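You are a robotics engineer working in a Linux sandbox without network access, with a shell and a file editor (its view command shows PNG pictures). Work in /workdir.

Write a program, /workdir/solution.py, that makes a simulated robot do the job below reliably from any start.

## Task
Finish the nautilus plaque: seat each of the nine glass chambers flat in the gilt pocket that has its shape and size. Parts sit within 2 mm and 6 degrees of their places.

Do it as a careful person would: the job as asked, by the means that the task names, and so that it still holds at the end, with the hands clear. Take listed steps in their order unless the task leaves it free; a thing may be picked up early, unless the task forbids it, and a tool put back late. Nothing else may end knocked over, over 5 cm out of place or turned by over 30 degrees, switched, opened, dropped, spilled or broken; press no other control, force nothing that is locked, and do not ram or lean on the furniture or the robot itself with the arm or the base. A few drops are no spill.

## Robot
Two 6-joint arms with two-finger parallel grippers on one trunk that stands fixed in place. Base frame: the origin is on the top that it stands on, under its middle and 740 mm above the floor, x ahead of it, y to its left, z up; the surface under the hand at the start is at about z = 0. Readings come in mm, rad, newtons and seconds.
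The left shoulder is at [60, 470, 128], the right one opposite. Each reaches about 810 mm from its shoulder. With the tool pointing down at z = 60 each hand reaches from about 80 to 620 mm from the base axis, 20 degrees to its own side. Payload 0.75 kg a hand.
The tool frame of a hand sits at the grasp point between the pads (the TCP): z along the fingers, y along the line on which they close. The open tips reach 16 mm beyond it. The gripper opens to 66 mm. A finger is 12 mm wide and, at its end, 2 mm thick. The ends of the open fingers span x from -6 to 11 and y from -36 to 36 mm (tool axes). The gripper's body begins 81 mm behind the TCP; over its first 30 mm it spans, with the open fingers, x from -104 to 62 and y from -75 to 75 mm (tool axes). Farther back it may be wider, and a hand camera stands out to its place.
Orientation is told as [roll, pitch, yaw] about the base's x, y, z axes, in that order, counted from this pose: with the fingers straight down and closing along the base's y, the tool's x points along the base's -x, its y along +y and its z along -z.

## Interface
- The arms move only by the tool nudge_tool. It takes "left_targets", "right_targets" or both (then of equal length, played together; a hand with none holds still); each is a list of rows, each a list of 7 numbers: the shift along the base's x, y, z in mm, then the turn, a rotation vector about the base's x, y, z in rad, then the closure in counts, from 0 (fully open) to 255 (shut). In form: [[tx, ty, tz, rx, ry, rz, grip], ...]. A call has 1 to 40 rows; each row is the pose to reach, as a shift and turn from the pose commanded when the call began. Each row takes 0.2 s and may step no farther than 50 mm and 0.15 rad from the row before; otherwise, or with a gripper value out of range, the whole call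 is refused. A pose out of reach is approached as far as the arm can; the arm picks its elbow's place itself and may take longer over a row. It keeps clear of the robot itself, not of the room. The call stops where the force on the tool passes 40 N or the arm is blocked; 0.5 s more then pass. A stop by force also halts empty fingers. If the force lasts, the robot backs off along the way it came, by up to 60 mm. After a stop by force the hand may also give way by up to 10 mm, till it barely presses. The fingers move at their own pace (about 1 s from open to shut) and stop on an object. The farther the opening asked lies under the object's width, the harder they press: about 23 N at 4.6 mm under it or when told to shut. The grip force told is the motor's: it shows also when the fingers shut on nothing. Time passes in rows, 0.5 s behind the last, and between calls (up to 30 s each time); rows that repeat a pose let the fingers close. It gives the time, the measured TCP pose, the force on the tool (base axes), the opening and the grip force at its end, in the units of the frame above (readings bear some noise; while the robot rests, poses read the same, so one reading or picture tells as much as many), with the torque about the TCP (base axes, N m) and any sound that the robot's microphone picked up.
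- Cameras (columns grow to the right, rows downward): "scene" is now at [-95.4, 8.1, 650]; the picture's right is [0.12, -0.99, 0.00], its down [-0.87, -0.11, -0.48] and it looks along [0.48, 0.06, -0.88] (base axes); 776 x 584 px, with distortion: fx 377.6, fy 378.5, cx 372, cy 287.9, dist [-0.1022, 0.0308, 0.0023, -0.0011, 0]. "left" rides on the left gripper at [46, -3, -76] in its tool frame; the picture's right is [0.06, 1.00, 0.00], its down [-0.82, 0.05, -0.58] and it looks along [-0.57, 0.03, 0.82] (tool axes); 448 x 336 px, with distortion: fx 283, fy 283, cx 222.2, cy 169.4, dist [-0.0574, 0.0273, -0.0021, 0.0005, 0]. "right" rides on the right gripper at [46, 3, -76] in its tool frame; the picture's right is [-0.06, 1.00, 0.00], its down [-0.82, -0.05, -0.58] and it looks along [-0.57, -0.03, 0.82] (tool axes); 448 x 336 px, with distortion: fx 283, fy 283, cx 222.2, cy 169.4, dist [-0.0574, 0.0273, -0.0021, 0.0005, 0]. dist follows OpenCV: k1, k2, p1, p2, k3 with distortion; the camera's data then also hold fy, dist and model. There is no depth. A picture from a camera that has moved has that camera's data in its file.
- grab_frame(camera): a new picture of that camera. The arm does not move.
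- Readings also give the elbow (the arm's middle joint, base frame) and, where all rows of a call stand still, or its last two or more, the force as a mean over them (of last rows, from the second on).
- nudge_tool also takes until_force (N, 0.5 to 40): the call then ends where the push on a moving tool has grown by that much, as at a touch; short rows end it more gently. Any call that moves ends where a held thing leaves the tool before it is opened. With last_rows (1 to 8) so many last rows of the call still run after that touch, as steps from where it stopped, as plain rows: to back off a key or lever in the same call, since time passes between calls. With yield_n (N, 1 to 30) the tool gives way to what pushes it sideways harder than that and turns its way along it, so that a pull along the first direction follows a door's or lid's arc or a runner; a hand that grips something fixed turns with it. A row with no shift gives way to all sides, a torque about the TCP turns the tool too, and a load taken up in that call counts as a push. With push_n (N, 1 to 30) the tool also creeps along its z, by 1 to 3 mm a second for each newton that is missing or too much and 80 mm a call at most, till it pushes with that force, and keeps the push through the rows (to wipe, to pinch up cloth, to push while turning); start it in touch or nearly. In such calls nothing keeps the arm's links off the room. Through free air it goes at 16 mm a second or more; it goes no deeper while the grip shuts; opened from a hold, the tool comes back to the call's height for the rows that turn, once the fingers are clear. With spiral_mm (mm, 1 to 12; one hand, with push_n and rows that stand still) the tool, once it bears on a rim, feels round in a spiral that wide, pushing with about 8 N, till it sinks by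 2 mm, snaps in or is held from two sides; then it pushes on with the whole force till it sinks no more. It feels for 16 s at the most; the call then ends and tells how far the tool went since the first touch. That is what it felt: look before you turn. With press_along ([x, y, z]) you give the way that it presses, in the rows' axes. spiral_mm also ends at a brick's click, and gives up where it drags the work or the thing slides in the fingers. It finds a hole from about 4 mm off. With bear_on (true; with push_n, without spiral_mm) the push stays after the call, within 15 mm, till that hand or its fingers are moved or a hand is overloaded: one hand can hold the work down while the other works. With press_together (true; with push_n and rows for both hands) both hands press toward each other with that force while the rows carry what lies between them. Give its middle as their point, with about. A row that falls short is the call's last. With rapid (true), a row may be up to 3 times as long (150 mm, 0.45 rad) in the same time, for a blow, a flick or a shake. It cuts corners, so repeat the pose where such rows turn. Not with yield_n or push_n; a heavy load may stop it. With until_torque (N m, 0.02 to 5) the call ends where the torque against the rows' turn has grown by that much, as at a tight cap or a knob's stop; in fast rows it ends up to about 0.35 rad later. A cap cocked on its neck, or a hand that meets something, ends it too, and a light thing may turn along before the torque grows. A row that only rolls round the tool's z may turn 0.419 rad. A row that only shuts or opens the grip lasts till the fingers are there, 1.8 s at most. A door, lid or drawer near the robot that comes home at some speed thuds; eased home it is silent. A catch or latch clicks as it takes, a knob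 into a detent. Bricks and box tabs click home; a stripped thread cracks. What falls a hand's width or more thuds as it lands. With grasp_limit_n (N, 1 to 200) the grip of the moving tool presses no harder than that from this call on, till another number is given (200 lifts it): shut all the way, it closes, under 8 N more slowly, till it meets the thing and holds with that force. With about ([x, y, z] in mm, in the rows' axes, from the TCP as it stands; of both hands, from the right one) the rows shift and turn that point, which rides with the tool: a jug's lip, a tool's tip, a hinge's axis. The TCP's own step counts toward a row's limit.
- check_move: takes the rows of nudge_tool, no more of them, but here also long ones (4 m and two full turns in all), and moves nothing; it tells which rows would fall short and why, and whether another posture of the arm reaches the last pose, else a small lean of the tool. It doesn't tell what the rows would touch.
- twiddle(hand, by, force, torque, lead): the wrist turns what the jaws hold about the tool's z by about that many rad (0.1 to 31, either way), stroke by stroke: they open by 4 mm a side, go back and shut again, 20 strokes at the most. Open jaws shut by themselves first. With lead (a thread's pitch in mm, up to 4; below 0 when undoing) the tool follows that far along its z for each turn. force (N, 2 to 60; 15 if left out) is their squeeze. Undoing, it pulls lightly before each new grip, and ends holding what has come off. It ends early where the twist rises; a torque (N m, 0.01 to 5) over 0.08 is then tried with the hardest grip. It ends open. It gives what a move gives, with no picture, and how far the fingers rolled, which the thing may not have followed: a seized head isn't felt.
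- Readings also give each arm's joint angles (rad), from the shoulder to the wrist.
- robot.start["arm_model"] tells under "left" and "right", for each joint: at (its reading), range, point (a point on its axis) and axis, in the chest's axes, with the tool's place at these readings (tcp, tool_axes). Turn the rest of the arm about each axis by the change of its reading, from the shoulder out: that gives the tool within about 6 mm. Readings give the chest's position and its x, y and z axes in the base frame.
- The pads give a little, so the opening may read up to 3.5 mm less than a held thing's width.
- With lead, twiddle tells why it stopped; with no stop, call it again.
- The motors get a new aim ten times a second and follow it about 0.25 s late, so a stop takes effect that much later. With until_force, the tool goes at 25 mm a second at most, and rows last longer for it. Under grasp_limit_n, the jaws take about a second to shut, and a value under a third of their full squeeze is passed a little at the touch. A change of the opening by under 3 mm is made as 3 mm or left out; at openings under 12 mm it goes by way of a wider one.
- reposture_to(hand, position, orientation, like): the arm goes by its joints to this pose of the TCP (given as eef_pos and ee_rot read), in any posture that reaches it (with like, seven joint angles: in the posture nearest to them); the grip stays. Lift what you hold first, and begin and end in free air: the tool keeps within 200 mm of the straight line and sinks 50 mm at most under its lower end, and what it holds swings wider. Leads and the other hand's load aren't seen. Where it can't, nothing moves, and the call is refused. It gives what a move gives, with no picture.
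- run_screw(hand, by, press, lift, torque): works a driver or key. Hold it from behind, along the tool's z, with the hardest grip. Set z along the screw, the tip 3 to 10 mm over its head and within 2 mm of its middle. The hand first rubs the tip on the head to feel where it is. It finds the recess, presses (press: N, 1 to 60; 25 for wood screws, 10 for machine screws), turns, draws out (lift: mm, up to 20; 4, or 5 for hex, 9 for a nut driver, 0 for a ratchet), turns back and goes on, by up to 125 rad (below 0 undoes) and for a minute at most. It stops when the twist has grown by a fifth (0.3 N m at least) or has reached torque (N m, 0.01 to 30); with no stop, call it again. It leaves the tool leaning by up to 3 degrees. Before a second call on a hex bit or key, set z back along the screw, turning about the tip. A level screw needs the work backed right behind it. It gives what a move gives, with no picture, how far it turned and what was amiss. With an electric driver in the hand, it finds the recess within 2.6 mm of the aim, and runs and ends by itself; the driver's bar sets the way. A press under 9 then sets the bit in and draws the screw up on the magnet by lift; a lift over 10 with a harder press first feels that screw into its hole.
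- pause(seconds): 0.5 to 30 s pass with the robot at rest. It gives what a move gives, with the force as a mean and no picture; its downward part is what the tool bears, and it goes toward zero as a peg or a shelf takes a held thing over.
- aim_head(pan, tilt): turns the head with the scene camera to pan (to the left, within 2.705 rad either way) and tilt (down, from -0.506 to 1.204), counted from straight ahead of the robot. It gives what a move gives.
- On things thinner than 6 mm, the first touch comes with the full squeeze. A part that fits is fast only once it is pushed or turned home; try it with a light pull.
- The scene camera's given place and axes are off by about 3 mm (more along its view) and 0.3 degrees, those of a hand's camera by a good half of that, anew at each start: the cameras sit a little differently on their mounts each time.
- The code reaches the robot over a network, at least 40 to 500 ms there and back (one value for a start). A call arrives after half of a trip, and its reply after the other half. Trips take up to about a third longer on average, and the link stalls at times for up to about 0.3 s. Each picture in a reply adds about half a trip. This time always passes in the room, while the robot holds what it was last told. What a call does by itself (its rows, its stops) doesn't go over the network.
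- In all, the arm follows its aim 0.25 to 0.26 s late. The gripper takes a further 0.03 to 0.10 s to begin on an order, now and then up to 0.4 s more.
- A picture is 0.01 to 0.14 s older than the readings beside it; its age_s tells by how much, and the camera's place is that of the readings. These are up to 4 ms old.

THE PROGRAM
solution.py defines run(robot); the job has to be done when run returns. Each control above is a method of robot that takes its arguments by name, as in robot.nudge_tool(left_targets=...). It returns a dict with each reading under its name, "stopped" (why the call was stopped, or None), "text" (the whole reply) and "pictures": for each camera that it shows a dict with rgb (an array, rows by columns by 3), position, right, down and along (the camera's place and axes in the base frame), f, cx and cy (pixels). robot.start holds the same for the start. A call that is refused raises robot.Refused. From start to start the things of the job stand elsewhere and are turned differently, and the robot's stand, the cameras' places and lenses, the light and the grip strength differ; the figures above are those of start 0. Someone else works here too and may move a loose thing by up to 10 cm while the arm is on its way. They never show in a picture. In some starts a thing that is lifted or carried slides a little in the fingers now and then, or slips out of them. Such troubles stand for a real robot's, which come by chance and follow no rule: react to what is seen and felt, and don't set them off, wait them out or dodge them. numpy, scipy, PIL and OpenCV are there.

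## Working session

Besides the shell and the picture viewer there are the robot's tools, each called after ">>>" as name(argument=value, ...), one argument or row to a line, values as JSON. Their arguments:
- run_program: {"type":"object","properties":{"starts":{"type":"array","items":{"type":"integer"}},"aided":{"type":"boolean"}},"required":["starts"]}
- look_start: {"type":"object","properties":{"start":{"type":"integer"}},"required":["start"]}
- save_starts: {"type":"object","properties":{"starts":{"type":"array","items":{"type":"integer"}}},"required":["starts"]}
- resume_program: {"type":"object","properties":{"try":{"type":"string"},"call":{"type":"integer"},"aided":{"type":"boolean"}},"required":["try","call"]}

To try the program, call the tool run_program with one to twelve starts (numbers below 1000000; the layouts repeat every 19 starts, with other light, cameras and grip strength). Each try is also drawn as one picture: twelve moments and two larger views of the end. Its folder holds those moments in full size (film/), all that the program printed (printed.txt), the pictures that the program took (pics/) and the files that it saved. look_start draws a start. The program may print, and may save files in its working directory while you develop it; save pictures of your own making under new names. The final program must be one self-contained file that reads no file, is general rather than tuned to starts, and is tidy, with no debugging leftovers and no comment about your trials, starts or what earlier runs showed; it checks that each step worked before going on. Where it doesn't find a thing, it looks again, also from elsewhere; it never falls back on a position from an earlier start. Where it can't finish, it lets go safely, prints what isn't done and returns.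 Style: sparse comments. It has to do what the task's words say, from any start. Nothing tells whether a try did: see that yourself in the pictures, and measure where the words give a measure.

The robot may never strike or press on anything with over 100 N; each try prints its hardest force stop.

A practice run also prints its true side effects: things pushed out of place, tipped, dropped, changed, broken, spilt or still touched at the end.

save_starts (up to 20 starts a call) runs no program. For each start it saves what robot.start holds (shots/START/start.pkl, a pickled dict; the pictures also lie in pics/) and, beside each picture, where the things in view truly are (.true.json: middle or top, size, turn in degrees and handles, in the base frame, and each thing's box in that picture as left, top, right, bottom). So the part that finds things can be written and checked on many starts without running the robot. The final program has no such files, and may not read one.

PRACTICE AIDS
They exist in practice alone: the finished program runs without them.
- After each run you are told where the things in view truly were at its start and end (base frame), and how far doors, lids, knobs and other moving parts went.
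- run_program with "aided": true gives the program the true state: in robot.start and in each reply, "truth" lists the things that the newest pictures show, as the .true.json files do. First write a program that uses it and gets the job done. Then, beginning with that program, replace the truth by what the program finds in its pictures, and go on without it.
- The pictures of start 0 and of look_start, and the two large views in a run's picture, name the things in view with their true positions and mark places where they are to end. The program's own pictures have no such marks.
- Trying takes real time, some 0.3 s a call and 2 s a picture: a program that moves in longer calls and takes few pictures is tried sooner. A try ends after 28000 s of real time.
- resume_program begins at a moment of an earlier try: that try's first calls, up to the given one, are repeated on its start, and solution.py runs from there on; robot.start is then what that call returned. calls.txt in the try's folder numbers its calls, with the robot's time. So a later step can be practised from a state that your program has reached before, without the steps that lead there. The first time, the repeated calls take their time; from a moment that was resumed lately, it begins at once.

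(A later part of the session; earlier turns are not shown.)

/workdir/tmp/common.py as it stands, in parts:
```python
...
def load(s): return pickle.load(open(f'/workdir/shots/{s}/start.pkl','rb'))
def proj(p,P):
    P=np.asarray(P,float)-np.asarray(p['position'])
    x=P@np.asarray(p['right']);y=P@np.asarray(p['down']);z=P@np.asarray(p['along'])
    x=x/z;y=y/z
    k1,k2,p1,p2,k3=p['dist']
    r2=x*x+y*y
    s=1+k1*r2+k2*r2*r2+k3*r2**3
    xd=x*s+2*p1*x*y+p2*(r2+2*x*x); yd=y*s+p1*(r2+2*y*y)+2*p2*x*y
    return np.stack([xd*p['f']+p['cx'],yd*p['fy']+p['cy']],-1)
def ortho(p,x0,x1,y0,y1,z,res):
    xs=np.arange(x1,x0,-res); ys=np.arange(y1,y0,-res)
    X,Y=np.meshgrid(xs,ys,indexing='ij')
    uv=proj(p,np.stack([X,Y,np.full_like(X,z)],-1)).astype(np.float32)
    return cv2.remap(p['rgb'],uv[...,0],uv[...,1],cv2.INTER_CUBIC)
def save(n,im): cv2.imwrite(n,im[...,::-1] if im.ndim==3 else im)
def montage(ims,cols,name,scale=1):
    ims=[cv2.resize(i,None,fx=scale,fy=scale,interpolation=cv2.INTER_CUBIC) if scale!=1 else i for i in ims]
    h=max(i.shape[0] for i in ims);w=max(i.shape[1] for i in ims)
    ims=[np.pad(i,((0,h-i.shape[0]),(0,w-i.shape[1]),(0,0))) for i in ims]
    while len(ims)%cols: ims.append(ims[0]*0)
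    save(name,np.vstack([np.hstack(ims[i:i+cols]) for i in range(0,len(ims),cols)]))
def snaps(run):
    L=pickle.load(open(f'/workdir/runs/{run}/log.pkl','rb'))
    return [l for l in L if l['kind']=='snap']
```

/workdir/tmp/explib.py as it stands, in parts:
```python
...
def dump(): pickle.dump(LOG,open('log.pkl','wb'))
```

>>> run_program(
  starts=[0],
  aided=true,
)

```text
start 0: the program ran to its end; ended at 263 s after 196 calls; force stops 0; side effects: none; picture: runs/004_start0/film.png
truly, at the start (base frame, mm): teal glass chamber middle [178.0, 152.0, 16.0], turned -155.0 degrees; teal glass chamber middle [255.0, -231.0, 16.0], turned 27.0 degrees; teal glass chamber middle [247.0, 202.0, 16.0], turned -149.0 degrees; blue glass chamber middle [181.0, -234.0, 16.0], turned 43.0 degrees; blue glass chamber middle [186.0, 302.0, 16.0], turned -177.0 degrees; green glass chamber middle [310.0, -310.0, 16.0], turned 72.0 degrees; green glass chamber middle [324.0, 173.0, 16.0], turned 37.0 degrees; white glass chamber middle [197.0, -337.0, 16.0], turned 179.0 degrees; brown glass chamber middle [331.0, 343.0, 16.0], turned 132.0 degrees; right glass chamber board middle [248.0, -255.0, 4.0], turned -90.0 degrees; left glass chamber board middle [248.0, 245.0, 4.0], turned -90.0 degrees
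truly, at the end (base frame, mm): teal glass chamber middle [178.0, 152.0, 16.0], turned -155.0 degrees; teal glass chamber middle [255.0, -231.0, 16.0], turned 27.0 degrees; teal glass chamber middle [247.0, 202.0, 16.0], turned -149.0 degrees; blue glass chamber middle [181.0, -235.0, 16.0], turned 43.0 degrees; blue glass chamber middle [186.0, 302.0, 16.0], turned -177.0 degrees; green glass chamber middle [310.0, -310.0, 16.0], turned 72.0 degrees; green glass chamber middle [324.0, 173.0, 16.0], turned 37.0 degrees; white glass chamber middle [197.0, -338.0, 16.0], turned 179.0 degrees; brown glass chamber middle [331.0, 343.0, 16.0], turned 132.0 degrees; right glass chamber board middle [248.0, -255.0, 4.0], turned -90.0 degrees; left glass chamber board middle [248.0, 245.0, 4.0], turned -90.0 degrees
.2 -0.1] [0.3  1.16 0.5 ] F [9.1, 2.8, -1.7] w 65.9 None []
right t 217.5 cmd [ 310. -310.  100.] err [-3.3 -3.2 -0.4] [ 0.45 -0.12 -0.02] F [-6.3, -4.5, -3.6] w 65.9 None []
right t 219.5 cmd [ 197. -337.  100.] err [4.6 0.6 2. ] [-0.29 -0.63  0.17] F [6.7, 4.6, -0.5] w 65.9 None []
right t 222.0 cmd [ 195.3 -340.    75.5] err [ 0.8 -1.3  4.4] [-1.3  -0.16  0.52] F [1.5, 1.3, 3.8] w 65.9 None []
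right t 224.6 cmd [ 202.9 -340.    76.9] err [-1.5 -3.   1.7] [-0.69 -0.29  0.34] F [-4.4, -3.2, -2.2] w 65.9 None []
right t 227.2 cmd [ 209.2 -321.9   71.8] err [-1.6 -4.3  1.8] [ 0.56 -0.07 -0.38] F [-4.5, -6.1, -1.9] w 65.9 None []
right t 229.8 cmd [ 198.7 -334.    75.5] err [ 0.6 -1.4  3.3] [0.2  0.91 0.21] F [4.1, 5.5, 1.0] w 65.9 None []
right t 232.4 cmd [ 195.3 -334.    75.5] err [-0.1 -0.6  2.4] [-0.11  1.2   0.02] F [0.9, 1.5, -0.8] w 65.9 None []
right t 235.7 cmd [ 200.  -366.5   63.5] err [-0.3 -1.2  3. ] [0.58 0.5  0.84] F [5.6, 2.9, 0.1] w 65.9 None []
right t 237.9 cmd [ 197. -337.  100.] err [-1.3 -2.8  0.8] [ 0.28 -0.45  0.09] F [-4.1, -3.8, -2.6] w 65.9 None []
right t 240.1 cmd [ 250. -100.  150.] err [-0.3 -1.3  0.4] [-0.24 -0.32  0.09] F [-4.9, -8.6, -3.5] w 65.9 None []
right t 241.7 cmd [273.7  35.1 194. ] err [ -6.4 -55.6 -19.4] [ 9.62 -7.76 -6.04] F [-6.2, -13.7, -3.8] w 65.9 None []
right t 243.4 cmd [324.   18.3  70.5] err [-10.4 -56.1 -14.7] [10.08 -7.59 -5.92] F [1.2, 1.6, 3.3] w 65.9 None []
right t 244.8 cmd [274.  -21.7  70.5] err [-10.2 -59.  -25.3] [ 8.56 -6.99 -5.4 ] F [7.8, 14.4, -2.1] w 65.9 None []
right t 246.2 cmd [214.  -11.7  70.5] err [ -9.7 -59.4 -24.6] [ 8.62 -7.21 -5.28] F [5.8, 14.3, -2.3] w 65.9 None []
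right t 247.6 cmd [214.   48.3  70.5] err [ -9.5 -60.5 -18. ] [ 9.76 -7.77 -5.41] F [-5.5, -15.2, -0.6] w 65.9 None []
right t 249.0 cmd [274.   68.3  70.5] err [-10.3 -59.1 -20.8] [ 9.74 -7.58 -6.02] F [-9.6, -20.5, -2.3] w 65.9 None []
right t 251.8 cmd [203.8 -30.7  76. ] err [-12.2 -57.6 -25. ] [ 8.5   8.33 -5.95] F [4.7, 9.9, -1.4] w 65.9 None []
right t 254.4 cmd [291.1 -27.   74.8] err [-13.8 -57.1 -19.5] [-3.28 13.95 -5.74] F [-7.0, -8.5, -1.1] w 65.9 None []
right t 257.8 cmd [203.  -15.3  73.6] err [-10.7 -57.3 -24.7] [11.94  3.57 -5.32] F [4.3, 7.5, -3.7] w 65.9 None []
right t 259.9 cmd [ 250. -100.  150.] err [-14.2 -57.9 -22.7] [ 8.75 -7.32 -5.8 ] F [-1.3, -1.9, -4.3] w 65.9 None []
right t 262.6 cmd [ 300. -450.  200.] err [-12.4 -53.9 -20.7] [  1.77 -12.31  -5.62] F [-4.8, 1.4, -4.3] w 65.9 None []
```

```bash
cd /workdir/tmp; grep -n -v "None \[\]$" ../runs/004_start0/printed.txt | head; python3 -c "
from common import *
S=snaps('004_start0')
for i,s in enumerate(S):
    if 'grip' in s['tag']: print(i,s['tag'],s['last'][s['side']+'_width'])
print(len(S))
im=lambda s:s['reply']['pictures'][s['cam']]['rgb']
montage([im(s) for s in S[:6]]+[im(S[i]) for i in (6,7,8,9,10,11)],3,'m1.png')
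montage([im(S[i])[:200,110:340] for i in list(range(12,36))],6,'m2.png',1.3)
"
```

```text
0 grip60 50.0
1 grip120 35.0
2 grip180 19.0
3 grip230 6.0
4 grip255 0.0
5 grip0 65.9
46 grip60 50.0
47 grip120 35.0
48 grip180 19.0
49 grip230 6.0
50 grip255 0.0
51 grip0 65.9
85
```

View /workdir/tmp/m1.png

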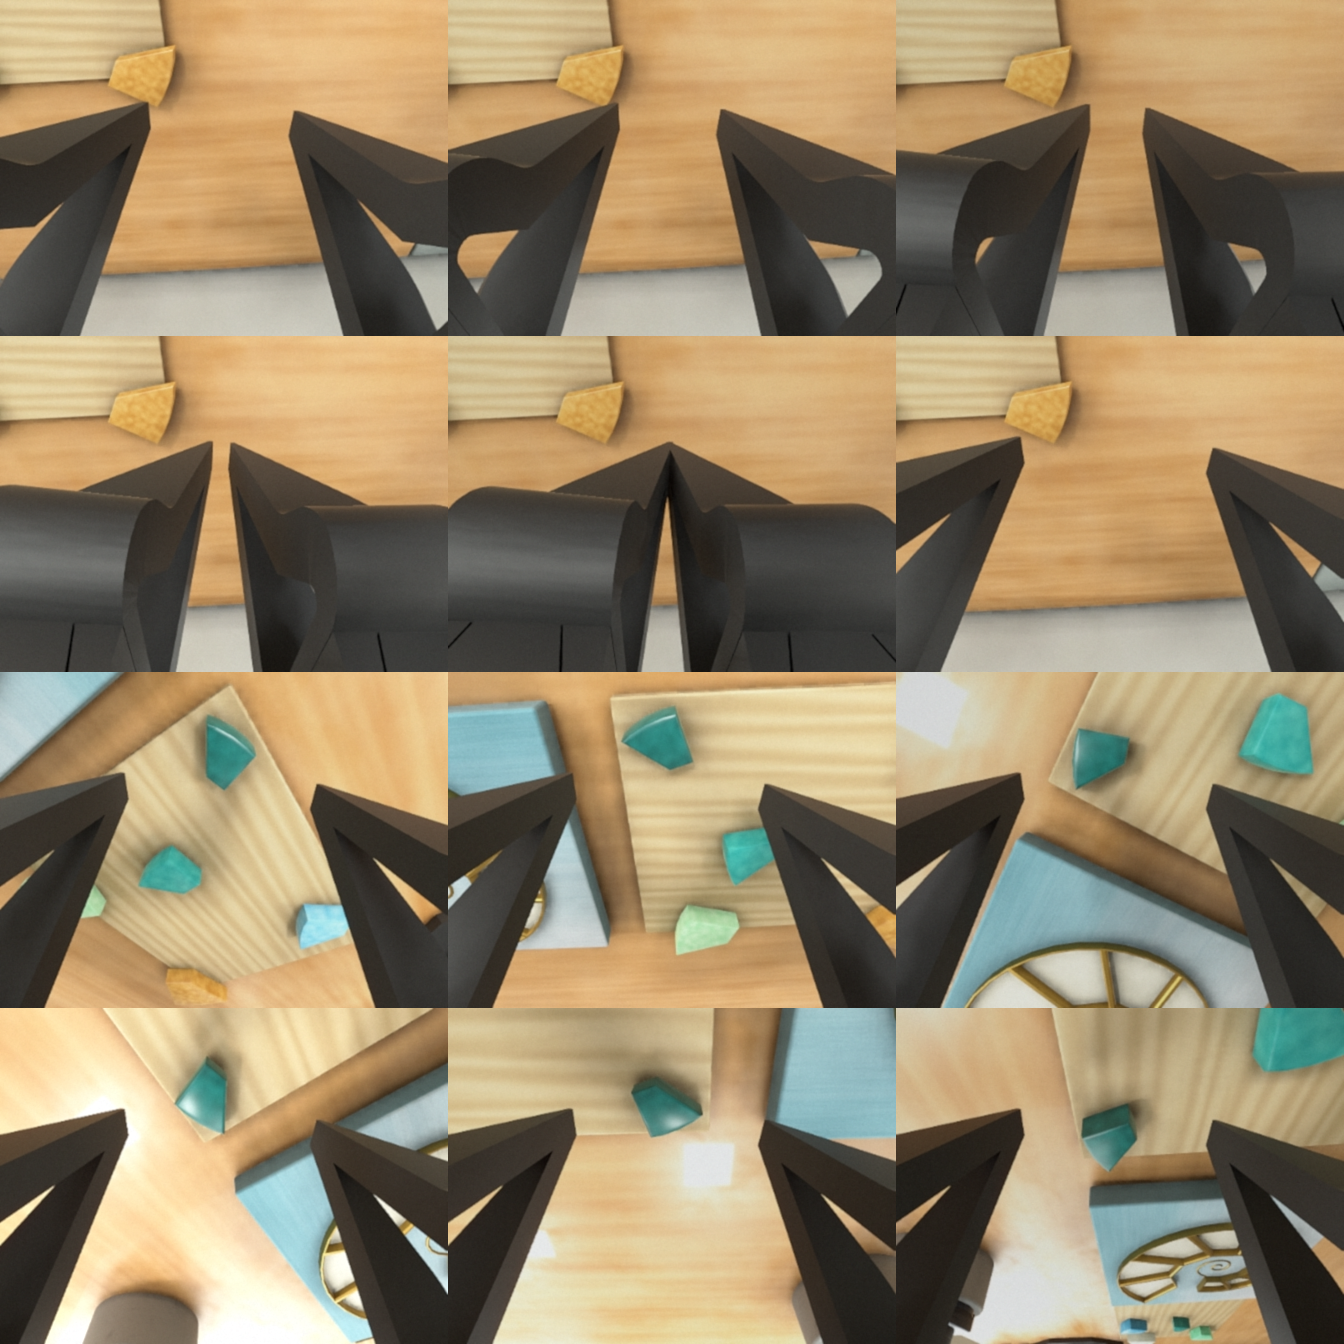

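View /workdir/tmp/m2.png

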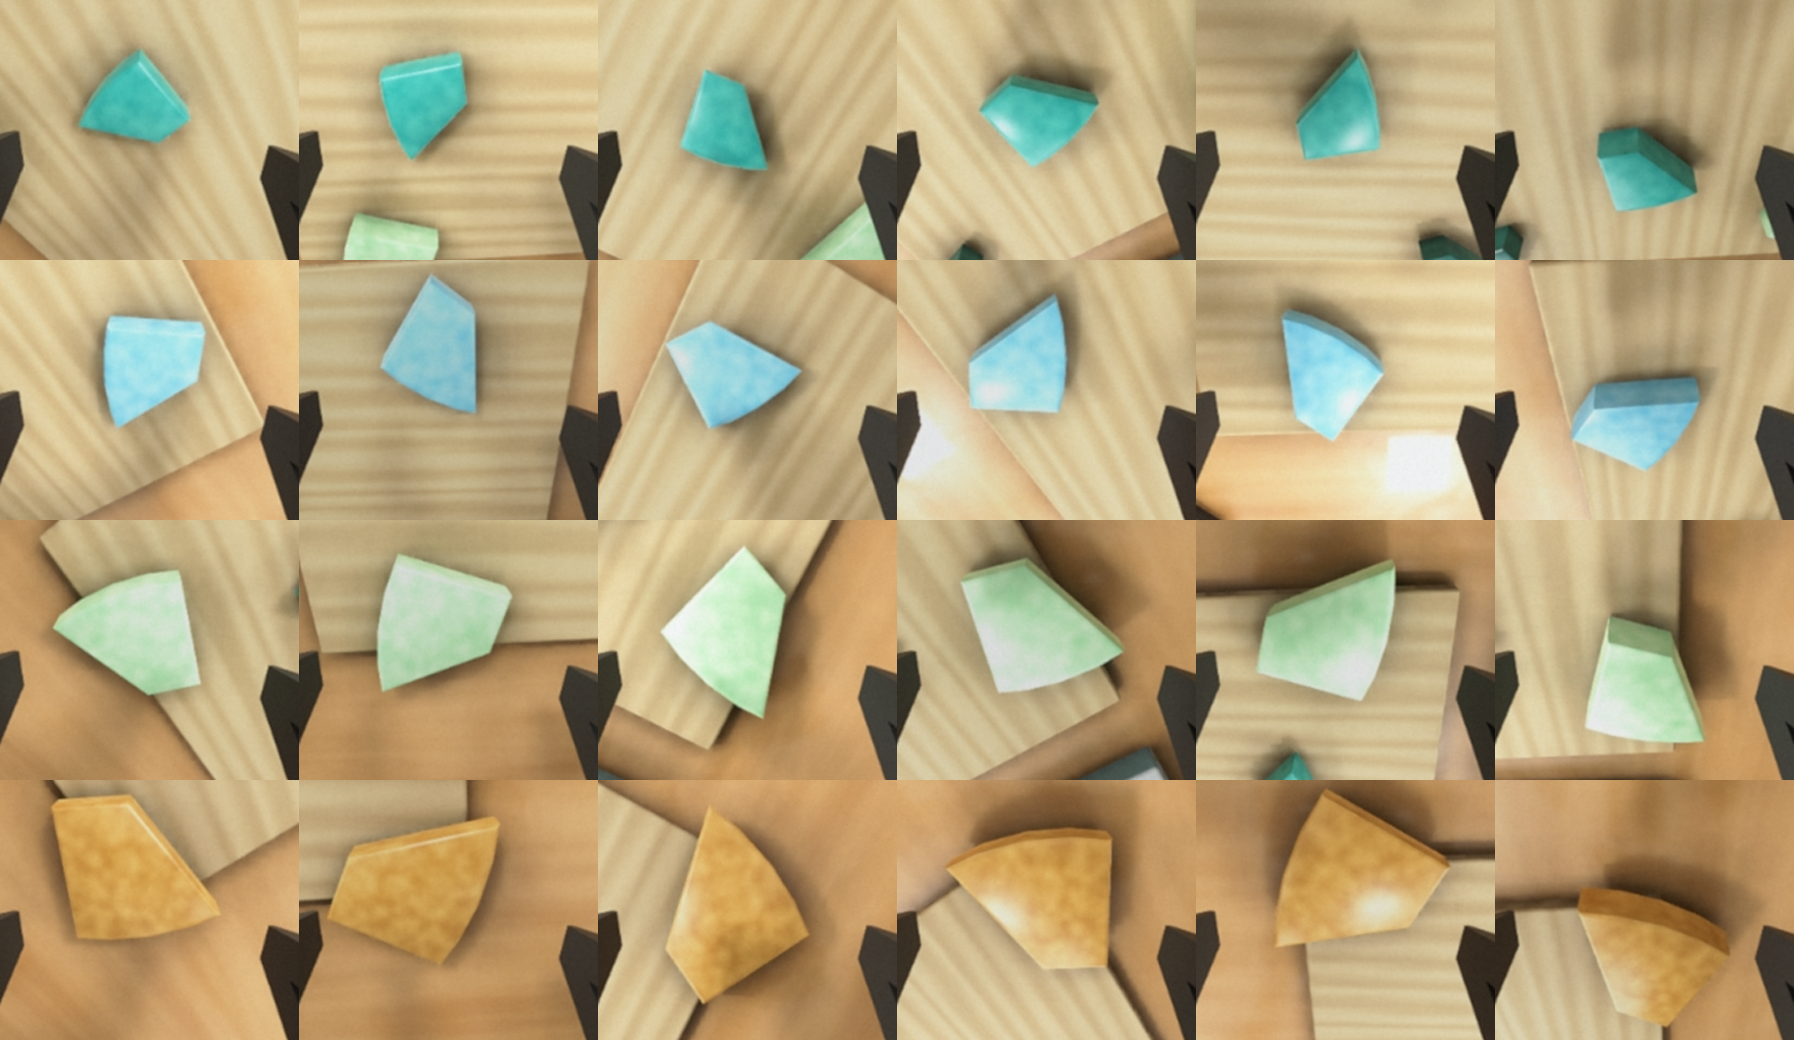

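```bash
cd /workdir/tmp; python3 -c "
from common import *
S=snaps('004_start0')
im=lambda s:s['reply']['pictures'][s['cam']]['rgb']
montage([im(S[i]) for i in list(range(36,46))+[76,77]],3,'m1.png')
montage([im(S[i])[:220,60:400] for i in (38,40)],1,'m2.png',4)
"
```

```text
(no output)
```

View /workdir/tmp/m1.png

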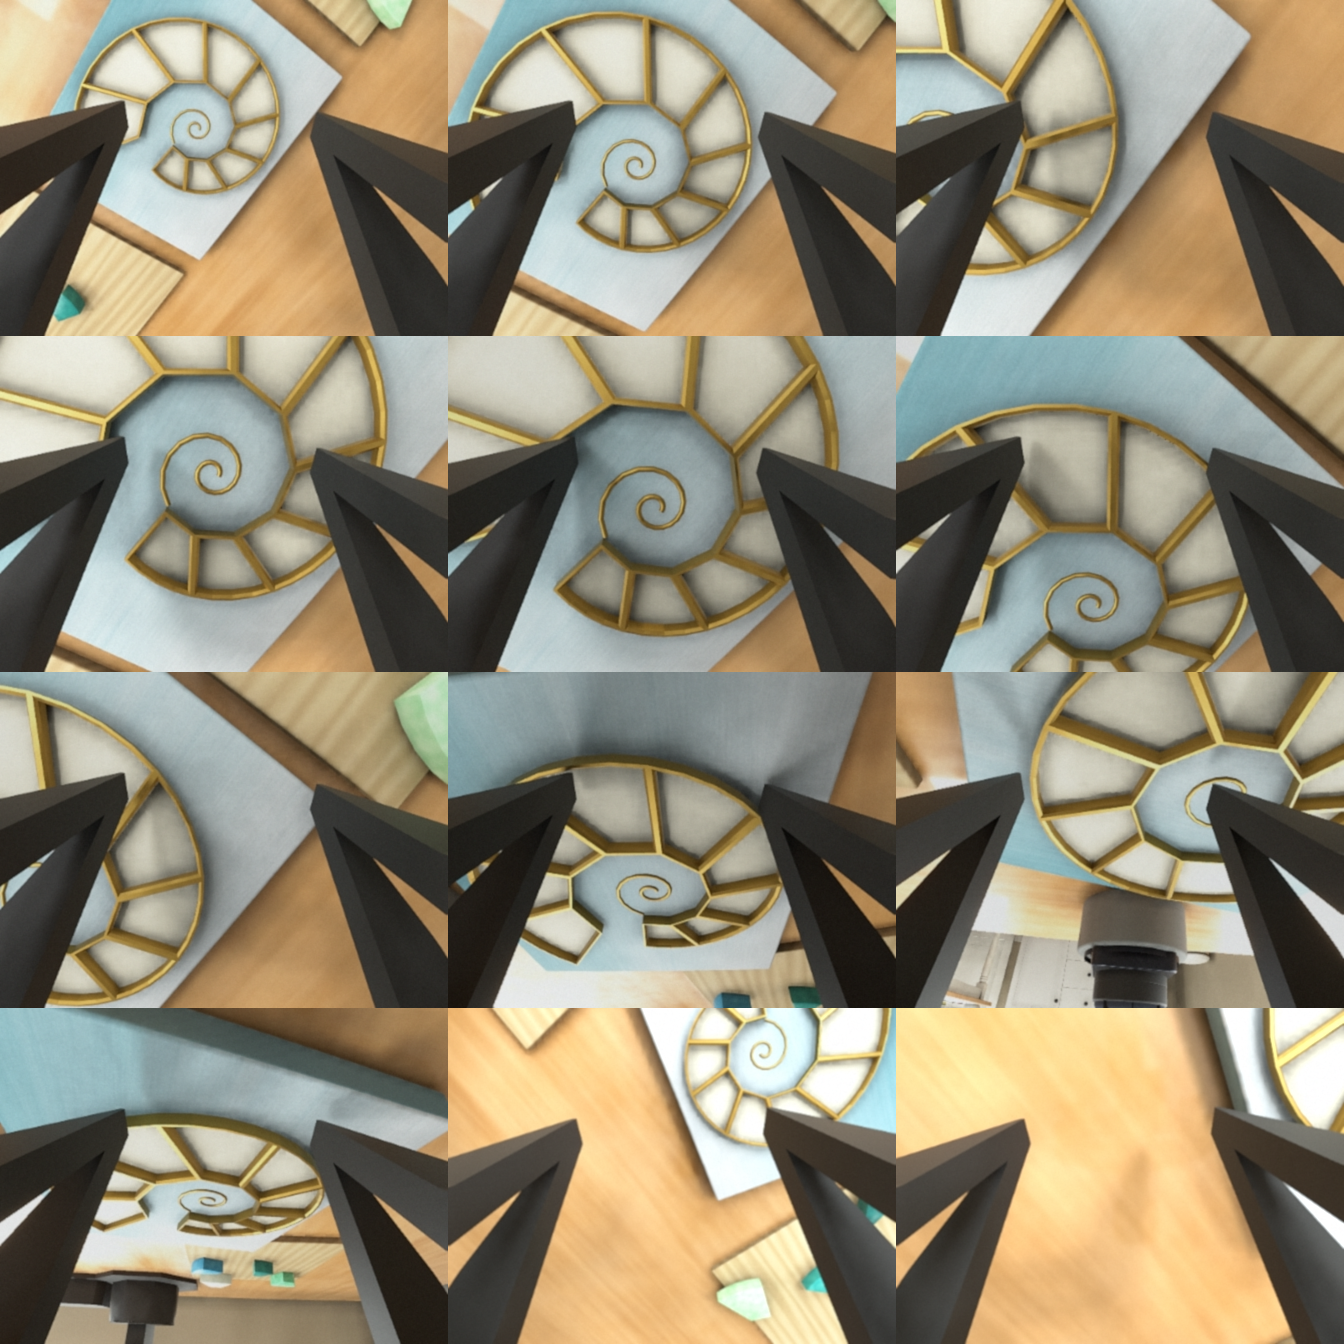

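View /workdir/tmp/m2.png

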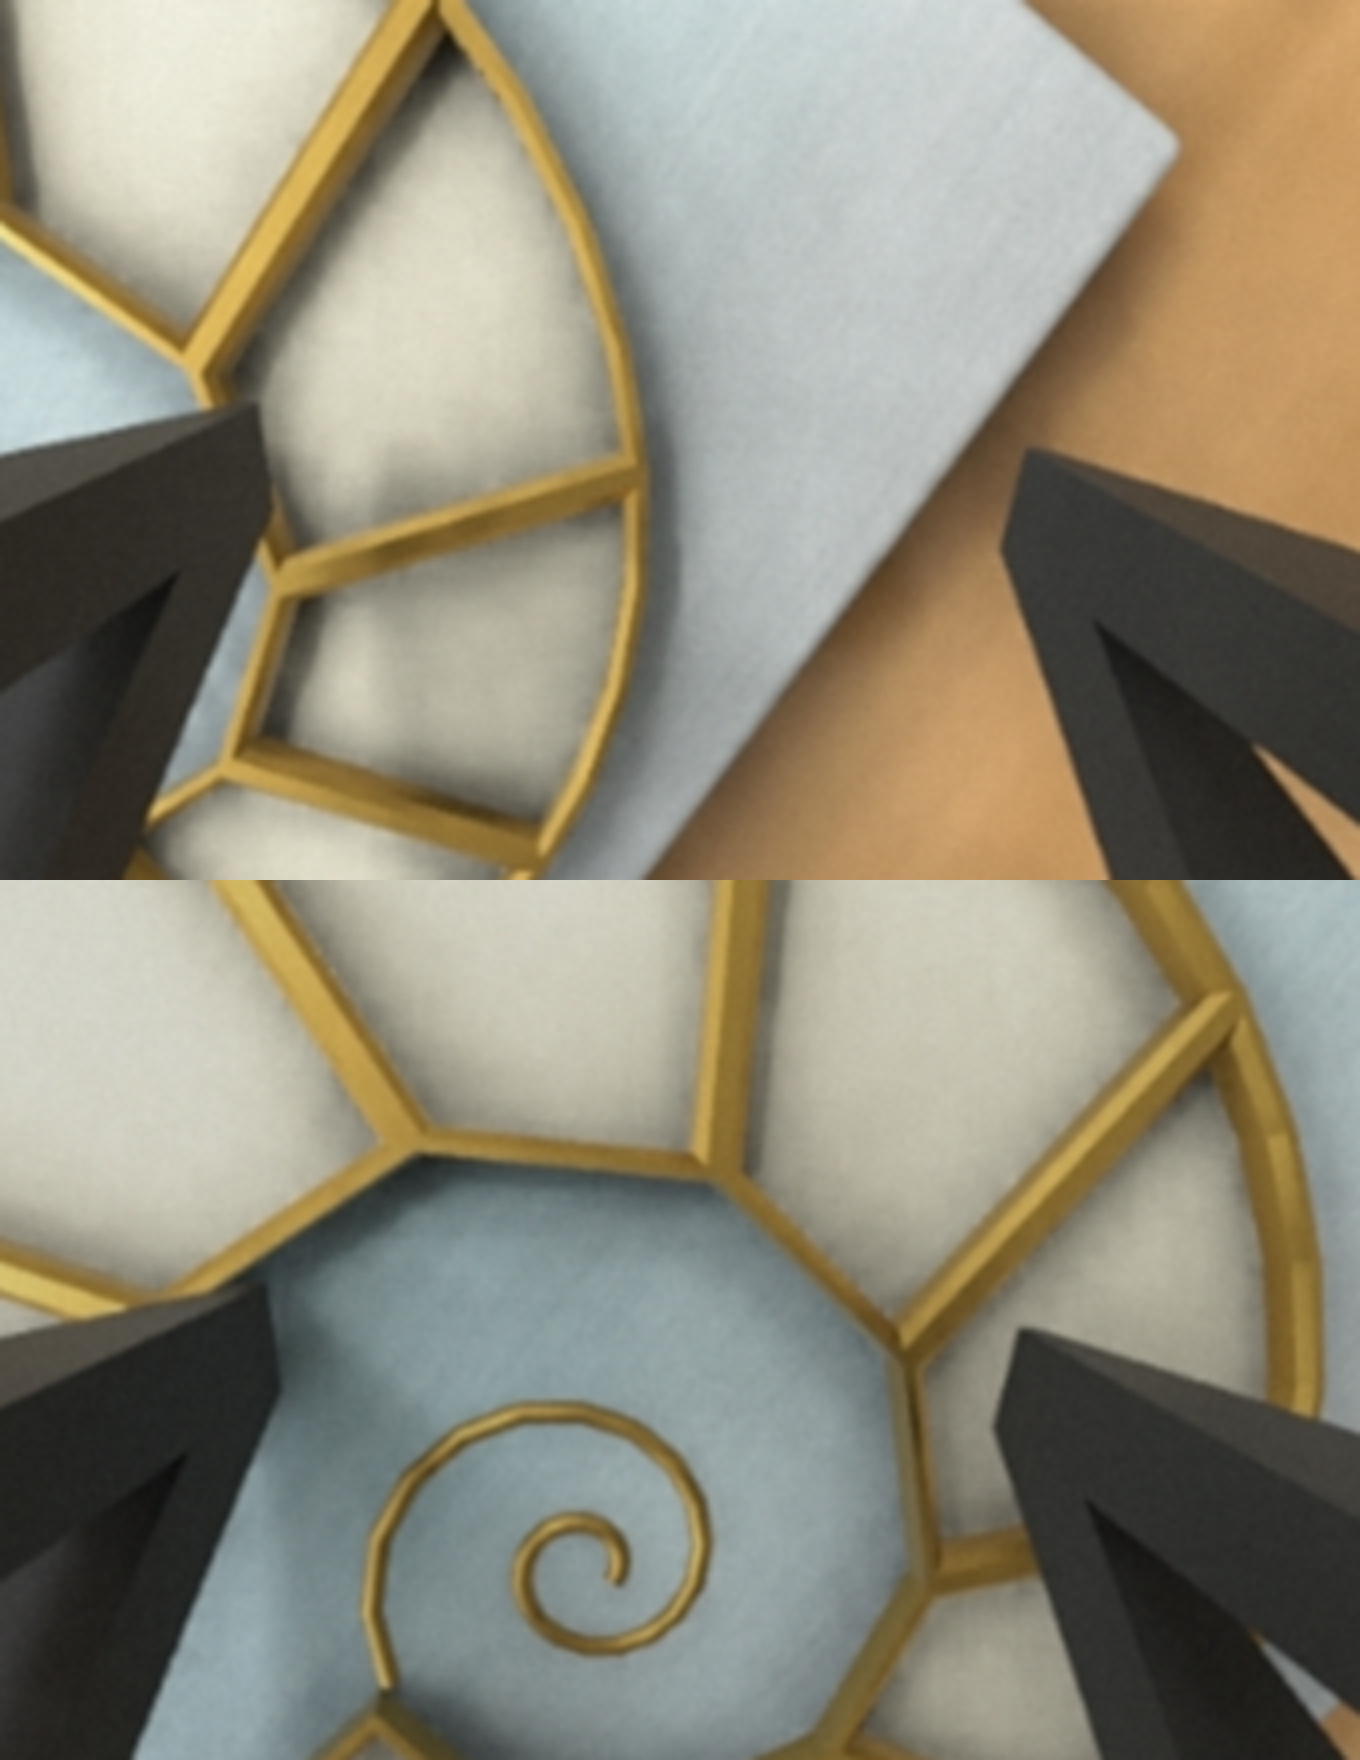

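```bash
cd /workdir/tmp; cat > b.py <<'E'
from common import *
acc=[]
ref=None
for s in (0,2,3,4,5,7,9,11,12,13,14,15,17):
    p=load(s)['pictures']['scene']
    o=ortho(p,148,348,-115,105,24,0.2).astype(np.float32)
    g=(o[...,0]-o[...,2])/(o.sum(2)+30); g=g-cv2.GaussianBlur(g,(0,0),15)
    if ref is None: ref=g; acc.append(o); continue
    W=np.eye(2,3,dtype=np.float32)
    sh,_=cv2.phaseCorrelate(ref,g); W[:,2]=sh
    _,W=cv2.findTransformECC(ref,g,W,cv2.MOTION_AFFINE)
    acc.append(cv2.warpAffine(o,W,o.shape[1::-1],flags=cv2.WARP_INVERSE_MAP|cv2.INTER_LINEAR))
m=np.mean(acc,0).clip(0,255).astype(np.uint8)
for i in range(0,1100,100): cv2.line(m,(i,0),(i,15),(0,0,0)); cv2.putText(m,str(i),(i+2,28),0,0.4,(0,0,0))
save('m3.png',m)
E
python3 b.py
```

```text
Traceback (most recent call last):
  File "/workdir/tmp/b.py", line 11, in <module>
    _,W=cv2.findTransformECC(ref,g,W,cv2.MOTION_AFFINE)
        ~~~~~~~~~~~~~~~~~~~~^^^^^^^^^^^^^^^^^^^^^^^^^^^
cv2.error: OpenCV(4.12.0) /io/opencv/modules/video/src/ecc.cpp:589: error: (-7:Iterations do not converge) The algorithm stopped before its convergence. The correlation is going to be minimized. Images may be uncorrelated or non-overlapped in function 'findTransformECC'
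```

View /workdir/tmp/m3.png

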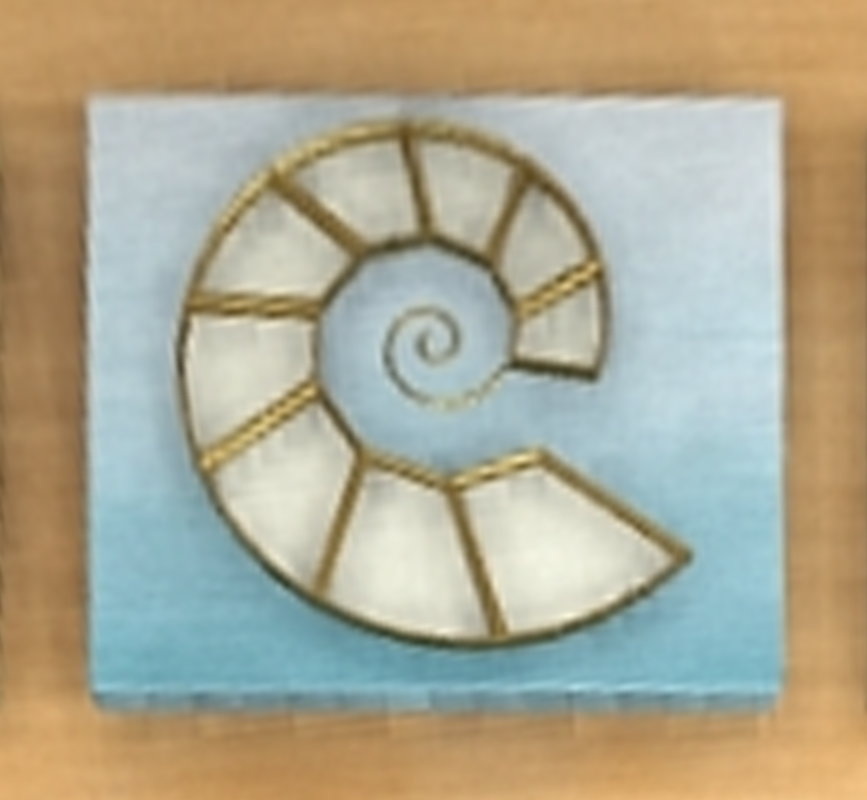

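```bash
cd /workdir/tmp; cat > ba.py <<'E'
from common import *
from scipy.spatial.transform import Rotation as Rot
from scipy.optimize import least_squares
from scipy import ndimage as ndi
import scipy.sparse as sp
I0=np.array([(513,366),(520,317),(493,262),(428,237),(362,253),(318,310),(316,388),(362,456),(452,487),(541,456)],float)
O0=np.array([(598,377),(600,267),(527,172),(405,125),(275,178),(190,302),(205,466),(320,595),(502,638),(690,556)],float)
f=lambda a:np.stack([370-.3*a[:,1]-3.5-248-2,130-.3*a[:,0]-4+5],1)
I0=f(I0);O0=f(O0);C0=f(np.array([[436,340.]]))[0]
class Cam:
    def __init__(s,p):
        s.p=p;R=np.array([p['right'],p['down'],p['along']],float).T
        u,_,v=np.linalg.svd(R);s.R=u@v;s.t=np.array(p['position'],float)
    def moved(s,d,piv=None):
        c=Cam.__new__(Cam);c.p=s.p;Q=Rot.from_rotvec(d[3:]).as_matrix();piv=s.t if piv is None else piv
        c.R=Q@s.R;c.t=Q@(s.t-piv)+piv+d[:3];return c
    def proj(s,P):
        q=(P-s.t)@s.R;p=s.p
        z=np.maximum(q[...,2],1);x=np.clip(q[...,0]/z,-1.5,1.5);y=np.clip(q[...,1]/z,-1.5,1.5)
        k1,k2,p1,p2,k3=p['dist'];r2=x*x+y*y;k=1+k1*r2+k2*r2*r2
        return np.stack([(x*k+2*p1*x*y+p2*(r2+2*x*x))*p['f']+p['cx'],(y*k+p1*(r2+2*y*y)+2*p2*x*y)*p['fy']+p['cy']],-1)
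def samp(im,uv):
    sh=uv.shape[:-1];uv=uv.reshape(-1,2)
    if im.ndim==2: return ndi.map_coordinates(im,[uv[:,1],uv[:,0]],order=1,mode='nearest').reshape(sh)
    return np.stack([ndi.map_coordinates(im[...,c],[uv[:,1],uv[:,0]],order=1,mode='nearest') for c in range(im.shape[2])],-1).reshape(*sh,-1)
def cells(I,O,C,n=6):
    out=[]
    for k in range(9):
        a=O[k]-C;b=O[k+1]-C;t0=np.arctan2(a[1],a[0]);dt=(np.arctan2(b[1],b[0])-t0)%(2*np.pi)
        u=np.linspace(0,1,n+1);r=np.hypot(*a)**(1-u)*np.hypot(*b)**u
        out.append(np.vstack([I[k],C+r[:,None]*np.stack([np.cos(t0+u*dt),np.sin(t0+u*dt)],1),I[k+1]]))
    return out
def fingers(rgb):
    m=(rgb.max(2)<105)&(np.ptp(rgb,axis=2)<30)
    m=cv2.morphologyEx(m.astype(np.uint8),cv2.MORPH_OPEN,np.ones((7,7)))
    n,l=cv2.connectedComponents(m);keep=set(l[-1])|set(l[:,0])|set(l[:,-1]);keep.discard(0)
    return cv2.dilate(np.isin(l,list(keep)).astype(np.uint8),np.ones((13,13)))
def gilt(rgb):
    a=rgb.astype(np.float32);return (a[...,0]+a[...,1])/2-1.1*a[...,2]
def coarse(cam,I,O,C):
    rgb=cam.p['rgb'].astype(np.float32);g=(rgb[...,0]-rgb[...,2])/(rgb.sum(2)+40);bad=fingers(cam.p['rgb'])
    xs=np.arange(-130,130,1.);X,Y=np.meshgrid(xs,xs,indexing='ij')
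    uv=cam.proj(np.stack([X,Y,X*0+24],-1));ok=(uv[...,0]>0)&(uv[...,0]<447)&(uv[...,1]>0)&(uv[...,1]<335)&(samp(bad.astype(np.float32),uv)<.5)
    o=samp(g,uv);o=cv2.morphologyEx(o,cv2.MORPH_TOPHAT,np.ones((9,9)))*ok
    o=cv2.GaussianBlur(o,(0,0),1)
    best=(-1,)
    for a in np.radians(np.arange(-8,9,2)):
      for sc in (.9,.94,.97,1,1.03,1.06,1.1):
        T=np.zeros((200,200),np.float32);Q=sc*np.array([[np.cos(a),-np.sin(a)],[np.sin(a),np.cos(a)]])
        for c in cells(I,O,C): cv2.polylines(T,[np.round(((c@Q.T)[:,::-1]+100)*16).astype(np.int32)],True,1,1,cv2.LINE_8,4)
        r=cv2.matchTemplate(o,T,cv2.TM_CCORR)/sc**.5;i=np.unravel_index(r.argmax(),r.shape)
        if r[i]>best[0]: best=(r[i],a,sc,np.array(i)-30.)
    _,a,sc,d=best
    c=cam.moved(np.zeros(6));Q=Rot.from_rotvec([0,0,-a]).as_matrix()
    c.t=Q@(c.t-[d[0],d[1],24])/sc+[0,0,24];c.R=Q@c.R
    return c
def spec():
    S=[]
    for k in range(9):
        for e in range(9):
            fr=np.linspace(.2,.8,7) if e in(0,7) else np.linspace(.25,.75,4) if e==8 else [.5] if e in (1,6) else [.25,.75]
            for u in fr:
                S.append((k,e,u,1))
                if 1<=e<=6 or e==8 or (k,e) in((0,0),(8,7)): S.append((k,e,u,-1))
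    return np.array(S)
SP=spec()
def unpack(g): return g[:20].reshape(10,2),g[20:40].reshape(10,2),g[40:42],g[42:]
def model(g):
    I,O,C,(t,tr,e,zf,zs,tt,zb,bx,by)=unpack(g)
    c=np.array(cells(I,O,C));k=SP[:,0].astype(int);i=SP[:,1].astype(int)
    A=c[k,i];B=c[k,(i+1)%9];P=A+(B-A)*SP[:,2:3];T=(B-A)/np.linalg.norm(B-A,axis=1)[:,None];N=np.stack([-T[:,1],T[:,0]],1)
    ins=SP[:,3]>0;rad=(i==0)|(i==7);tw=np.where(rad,tr,t)
    off=np.stack([np.where(ins,tw,-e),np.where(ins,tw,-e),np.where(ins,tt+tw-t,-e)],1)
    z=np.stack([np.where(ins,zf,zb),np.where(ins,zs,26),26+0*tw],1)
    pts=np.concatenate([P[:,None]+off[...,None]*N[:,None],z[...,None]],-1)
    N=N*SP[:,3:4]
    u=np.linspace(-.9,.9,14);BP=[];BN=[]
    for sx in(1,-1):
        BP+=[(sx*90+bx,105*v+by) for v in u]+[(90*v+bx,sx*105+by) for v in u];BN+=[(sx,0)]*14+[(0,sx)]*14
    BP=np.array(BP);BN=np.array(BN,float)
    bp=np.concatenate([BP[:,None]-np.array([1,.3,0])[None,:,None]*BN[:,None],np.tile((zb-np.array([0,.3,1]))[None,:,None],(len(BP),1,1))],-1)
    return np.vstack([pts,bp]),np.pad(np.vstack([N,BN]),((0,0),(0,1))),np.r_[np.zeros(len(N)),np.ones(len(BN))]>0
def edges(cam,M):
    pts,N,box=M;uv=cam.proj(pts);T=np.cross(N,[0,0,1.])
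    t=cam.proj(pts[:,0]+T)-uv[:,0];n=np.stack([-t[:,1],t[:,0]],1);n/=np.linalg.norm(n,axis=1)[:,None]+1e-9
    n*=np.sign(((cam.proj(pts[:,0]+N)-uv[:,0])*n).sum(1))[:,None]
    j=(uv*n[:,None]).sum(2).argmax(1)
    return uv[np.arange(len(j)),j],n,j
def measure(cam,M,w):
    uv,n,j=edges(cam,M);rgb=cam.p['rgb'];s=np.arange(-w-1,w+1.01,.5)
    L=uv[:,None]+n[:,None]*s[None,:,None]
    pr=samp(cv2.GaussianBlur(gilt(rgb),(0,0),.6),L);d=pr[:,:-2]-pr[:,2:];d[M[2]]*=-1
    ok=(L.min(1)>2).all(1)&(L.max(1)<[445,333]).all(1)&(samp(fingers(rgb).astype(np.float32),L).max(1)<.1)
    ok&=~M[2]|(((cam.t-M[0][:,0])*M[1]).sum(1)<-5)
    i=d[:,1:-1].argmax(1)+1;r=np.arange(len(i));a,b,c=d[r,i-1],d[r,i],d[r,i+1]
    ok&=(b>5)&(b>=a)&(b>=c)
    o=s[i+1]+.5*np.clip((a-c)/(2*(a-2*b+c)-1e-9),-.5,.5)
    return ok,uv+n*o[:,None],n,j
def res(cam,M,m):
    ok,q,n,j=m;P=M[0][np.arange(len(j)),j][ok];return ((cam.proj(P)-q[ok])*n[ok]).sum(1)
def fitpose(cam,M,ws):
    for w in ws:
        m=measure(cam,M,w)
        r=least_squares(lambda d:res(cam.moved(d,np.array([0,0,24.])),M,m),np.zeros(6),loss='soft_l1',f_scale=.5,x_scale=[1,1,1,.01,.01,.01])
        cam=cam.moved(r.x,np.array([0,0,24.]))
    return cam,r.fun
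if __name__=='__main__':
    V=[s for s in snaps('003_start0')[2:] if s['cam']=='left']+snaps('004_start0')[36:45]
    g=np.r_[I0.ravel(),O0.ravel(),C0,1.6,1.6,.5,20,24,.5,20,0,0]
    cams=[];raw=[]
    for s in V:
        c=Cam(s['reply']['pictures'][s['cam']]);c.t=c.t-[248,-5,0];r0=c
        c=coarse(c,I0,O0,C0);c,r=fitpose(c,model(g),(8,6,5,4,3,3))
        print(len(r),np.median(abs(r)).round(2),(c.t-r0.t).round(1),np.degrees(Rot.from_matrix(c.R@r0.R.T).as_rotvec()).round(1))
        if np.median(abs(r))<1.2: cams.append(c);raw.append(r0)
    for it,w in enumerate((4,3,3,2,2,2)):
        M=model(g);ms=[measure(c,M,w) for c in cams];ng=len(g);g0=g.copy()
        def F(x):
            M=model(x[:ng])
            return np.concatenate([res(c.moved(x[ng+6*i:ng+6*i+6],np.array([0,0,24.])),M,m) for i,(c,m) in enumerate(zip(cams,ms))]+[(x[:ng]-g0)*.3,x[ng-2:ng]*100])
        r=least_squares(F,np.r_[g,np.zeros(6*len(cams))],loss='cauchy',f_scale=.4,x_scale=np.r_[np.ones(ng),np.tile([1,1,1,.01,.01,.01],len(cams))],max_nfev=12)
        g=r.x[:ng];cams=[c.moved(r.x[ng+6*i:ng+6*i+6],np.array([0,0,24.])) for i,c in enumerate(cams)]
        print(it,len(r.fun),np.median(abs(r.fun)).round(3),g[40:].round(2))
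    I,O,C,_=unpack(g)
    for A in (I,O): print(A.round(2).tolist());print(np.hypot(*(A-C).T).round(2),np.degrees(np.unwrap(np.arctan2(*(A-C).T[::-1]))).round(2))
    for c,r0 in zip(cams,raw): print(r0.t.round(),(c.t-r0.t).round(1),np.degrees(Rot.from_matrix(c.R@r0.R.T).as_rotvec()).round(1))
    pickle.dump((g,[(c.R,c.t) for c in cams],[c.p for c in cams]),open('ba.pkl','wb'))
E
time python3 ba.py
```

```text
321 0.6 [-2.9  1.8 -4.7] [ 0.6 -2.4 -5.1]
294 0.68 [-2.   0.9 -3.4] [ 0.8 -2.1 -5.1]
291 0.76 [-2.2  0.3 -3.6] [ 1.1 -2.1 -5.2]
273 0.73 [-2.1 -0.3 -1.8] [ 1.4 -1.5 -5.2]
306 0.82 [-0.8  0.2 -5.7] [ 0.5 -3.2 -5.3]
279 0.59 [ 2.4 -2.4 -2. ] [ 0.3 -2.4 -5.3]
260 0.8 [ 2.6 -2.6 -4.8] [-0.3 -2.4 -5.5]
143 0.85 [ 3.6 -2.7 -7.1] [-0.9 -3.2 -6.3]
276 0.72 [-1.  -1.6 -5. ] [-1.6 -2.9 -4.9]
266 0.81 [-5.7 -4.7 -0.8] [-0.9 -3.4 -5.1]
267 0.77 [-11.7   1.8  -8.3] [ 0.7 -4.3 -5.9]
264 0.76 [-12.5  -4.1  -5.7] [ 1.2 -3.8 -5.6]
383 0.65 [-9.3  1.5 -8.8] [-0.8 -3.5 -4. ]
343 0.92 [-3.1  1.7 -8.1] [-1.  -2.8 -4.8]
146 0.7 [-5.4  0.8 -6. ] [-0.6 -4.5 -5.3]
222 1.0 [ 2.5 -0.3 -3.9] [-0.3 -0.3 -5. ]
220 1.07 [20.3 -7.7 -4.2] [-0.2 -0.9 -4. ]
174 0.69 [ 37.  -17.2  -3.9] [-1.4 -1.  -3.2]
168 0.81 [ 34.8 -20.1  -4.3] [ 1.  -1.7 -2.2]
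54 1.05 [-12.7  23.1   6.2] [-0.6 -5.3  3.3]
20 0.7 [  6.9 -48.5 -21.4] [  6.4   3.6 -12.5]
0 5110 0.178 [14.47  0.55  1.81  1.81 -0.05 20.46 24.66  0.91 19.84  0.    0.  ]
1 5276 0.171 [ 1.437e+01  4.400e-01  1.810e+00  1.820e+00 -1.000e-02  2.052e+01
  2.474e+01  9.700e-01  2.004e+01 -0.000e+00  0.000e+00]
2 5268 0.171 [ 1.446e+01  5.700e-01  1.820e+00  1.820e+00 -1.000e-02  2.053e+01
  2.472e+01  9.800e-01  2.004e+01  0.000e+00 -0.000e+00]
3 5281 0.169 [ 1.446e+01  6.300e-01  1.810e+00  1.820e+00 -1.000e-02  2.053e+01
  2.473e+01  9.800e-01  2.004e+01  0.000e+00  0.000e+00]
4 5275 0.168 [ 1.446e+01  6.400e-01  1.820e+00  1.820e+00 -1.000e-02  2.053e+01
  2.473e+01  9.800e-01  2.004e+01  0.000e+00 -0.000e+00]
5 5278 0.169 [ 1.443e+01  6.300e-01  1.820e+00  1.820e+00 -1.000e-02  2.053e+01
  2.473e+01  9.800e-01  2.005e+01  0.000e+00  0.000e+00]
[[6.31, -21.84], [21.78, -24.02], [36.74, -15.73], [44.16, 1.14], [39.62, 20.34], [23.28, 34.08], [0.33, 35.21], [-20.34, 21.25], [-28.96, -4.14], [-20.1, -31.4]]
[23.9  25.73 27.67 29.73 31.98 34.6  37.34 40.43 43.65 47.1 ] [-109.86  -73.4   -36.26    0.97   38.04   75.18  112.18  149.33  186.27
  222.86]
[[2.86, -49.44], [36.61, -50.02], [66.53, -28.45], [78.23, 9.48], [63.61, 49.78], [24.83, 74.96], [-25.13, 71.55], [-65.82, 36.21], [-77.88, -20.84], [-51.25, -77.39]]
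[ 51.39  55.3   59.67  64.41  69.52  75.05  81.21  87.78  94.77 101.99] [-103.    -66.35  -29.17    7.89   44.98   82.03  119.15  156.09  193.09
  229.91]
[-57.   4. 221.] [-3.3  0.5 -4. ] [ 0.8 -2.5 -4.9]
[-64.   3. 185.] [-2.8  0.7 -3.7] [ 0.8 -2.4 -5.1]
[-72.   2. 155.] [-2.7  1.  -3.5] [ 0.8 -2.3 -5.3]
[-72.   3. 137.] [-2.8  1.2 -3.8] [ 0.7 -2.3 -5.4]
[-36.  55. 170.] [ 0.4 -0.2 -3. ] [ 0.7 -2.4 -5.3]
[ -2.  72. 174.] [ 2.1 -3.3 -1.8] [ 0.4 -2.4 -5.3]
[ 27.  73. 145.] [ 2.2 -3.6 -1.3] [ 0.7 -2.4 -5.4]
[-53.  70. 135.] [ 1.5 -3.5 -2. ] [ 0.3 -2.5 -5.4]
[ 41.  42. 182.] [ 1.1 -7.  -0.9] [ 0.3 -2.1 -5.1]
[ 59.   8. 180.] [-1.7 -8.4 -0.7] [ 0.3 -1.8 -5. ]
[-19. -30. 180.] [-5.7 -0.9 -3.7] [ 1.  -2.  -5.1]
[ 14. -42. 180.] [-6.7 -4.2 -2.7] [ 0.8 -1.8 -5. ]
[  1.  39. 259.] [-1.4 -1.8 -3.3] [-0.  -1.4 -4. ]
[ -2.  45. 189.] [-0.  -0.8 -3.4] [-0.1 -1.3 -4.7]
[ 50.  59. 137.] [ 0.4 -0.3 -3. ] [ 0.  -1.5 -4.9]
[ -0.  19. 137.] [-0.6 -1.3 -3.6] [ 0.1 -1.7 -4.7]
[-29.  34. 128.] [18.7 -8.5 -3.8] [ 0.  -1.6 -3.8]
[-63.  87. 130.] [ 36.  -20.3  -3.6] [-0.2 -1.4 -2.9]
[  0. 109. 137.] [ 36.9 -17.2  -3.1] [-0.1 -0.7 -3. ]
[ -8.  99. 110.] [-18.7  24.9   9.3] [-0.6 -7.6  3.4]
[ 23.  36. 107.] [ -1.7 -56.1 -24. ] [ 11.6   0.5 -15.8]
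real	0m41.950s
user	0m52.287s
sys	0m0.356s
```

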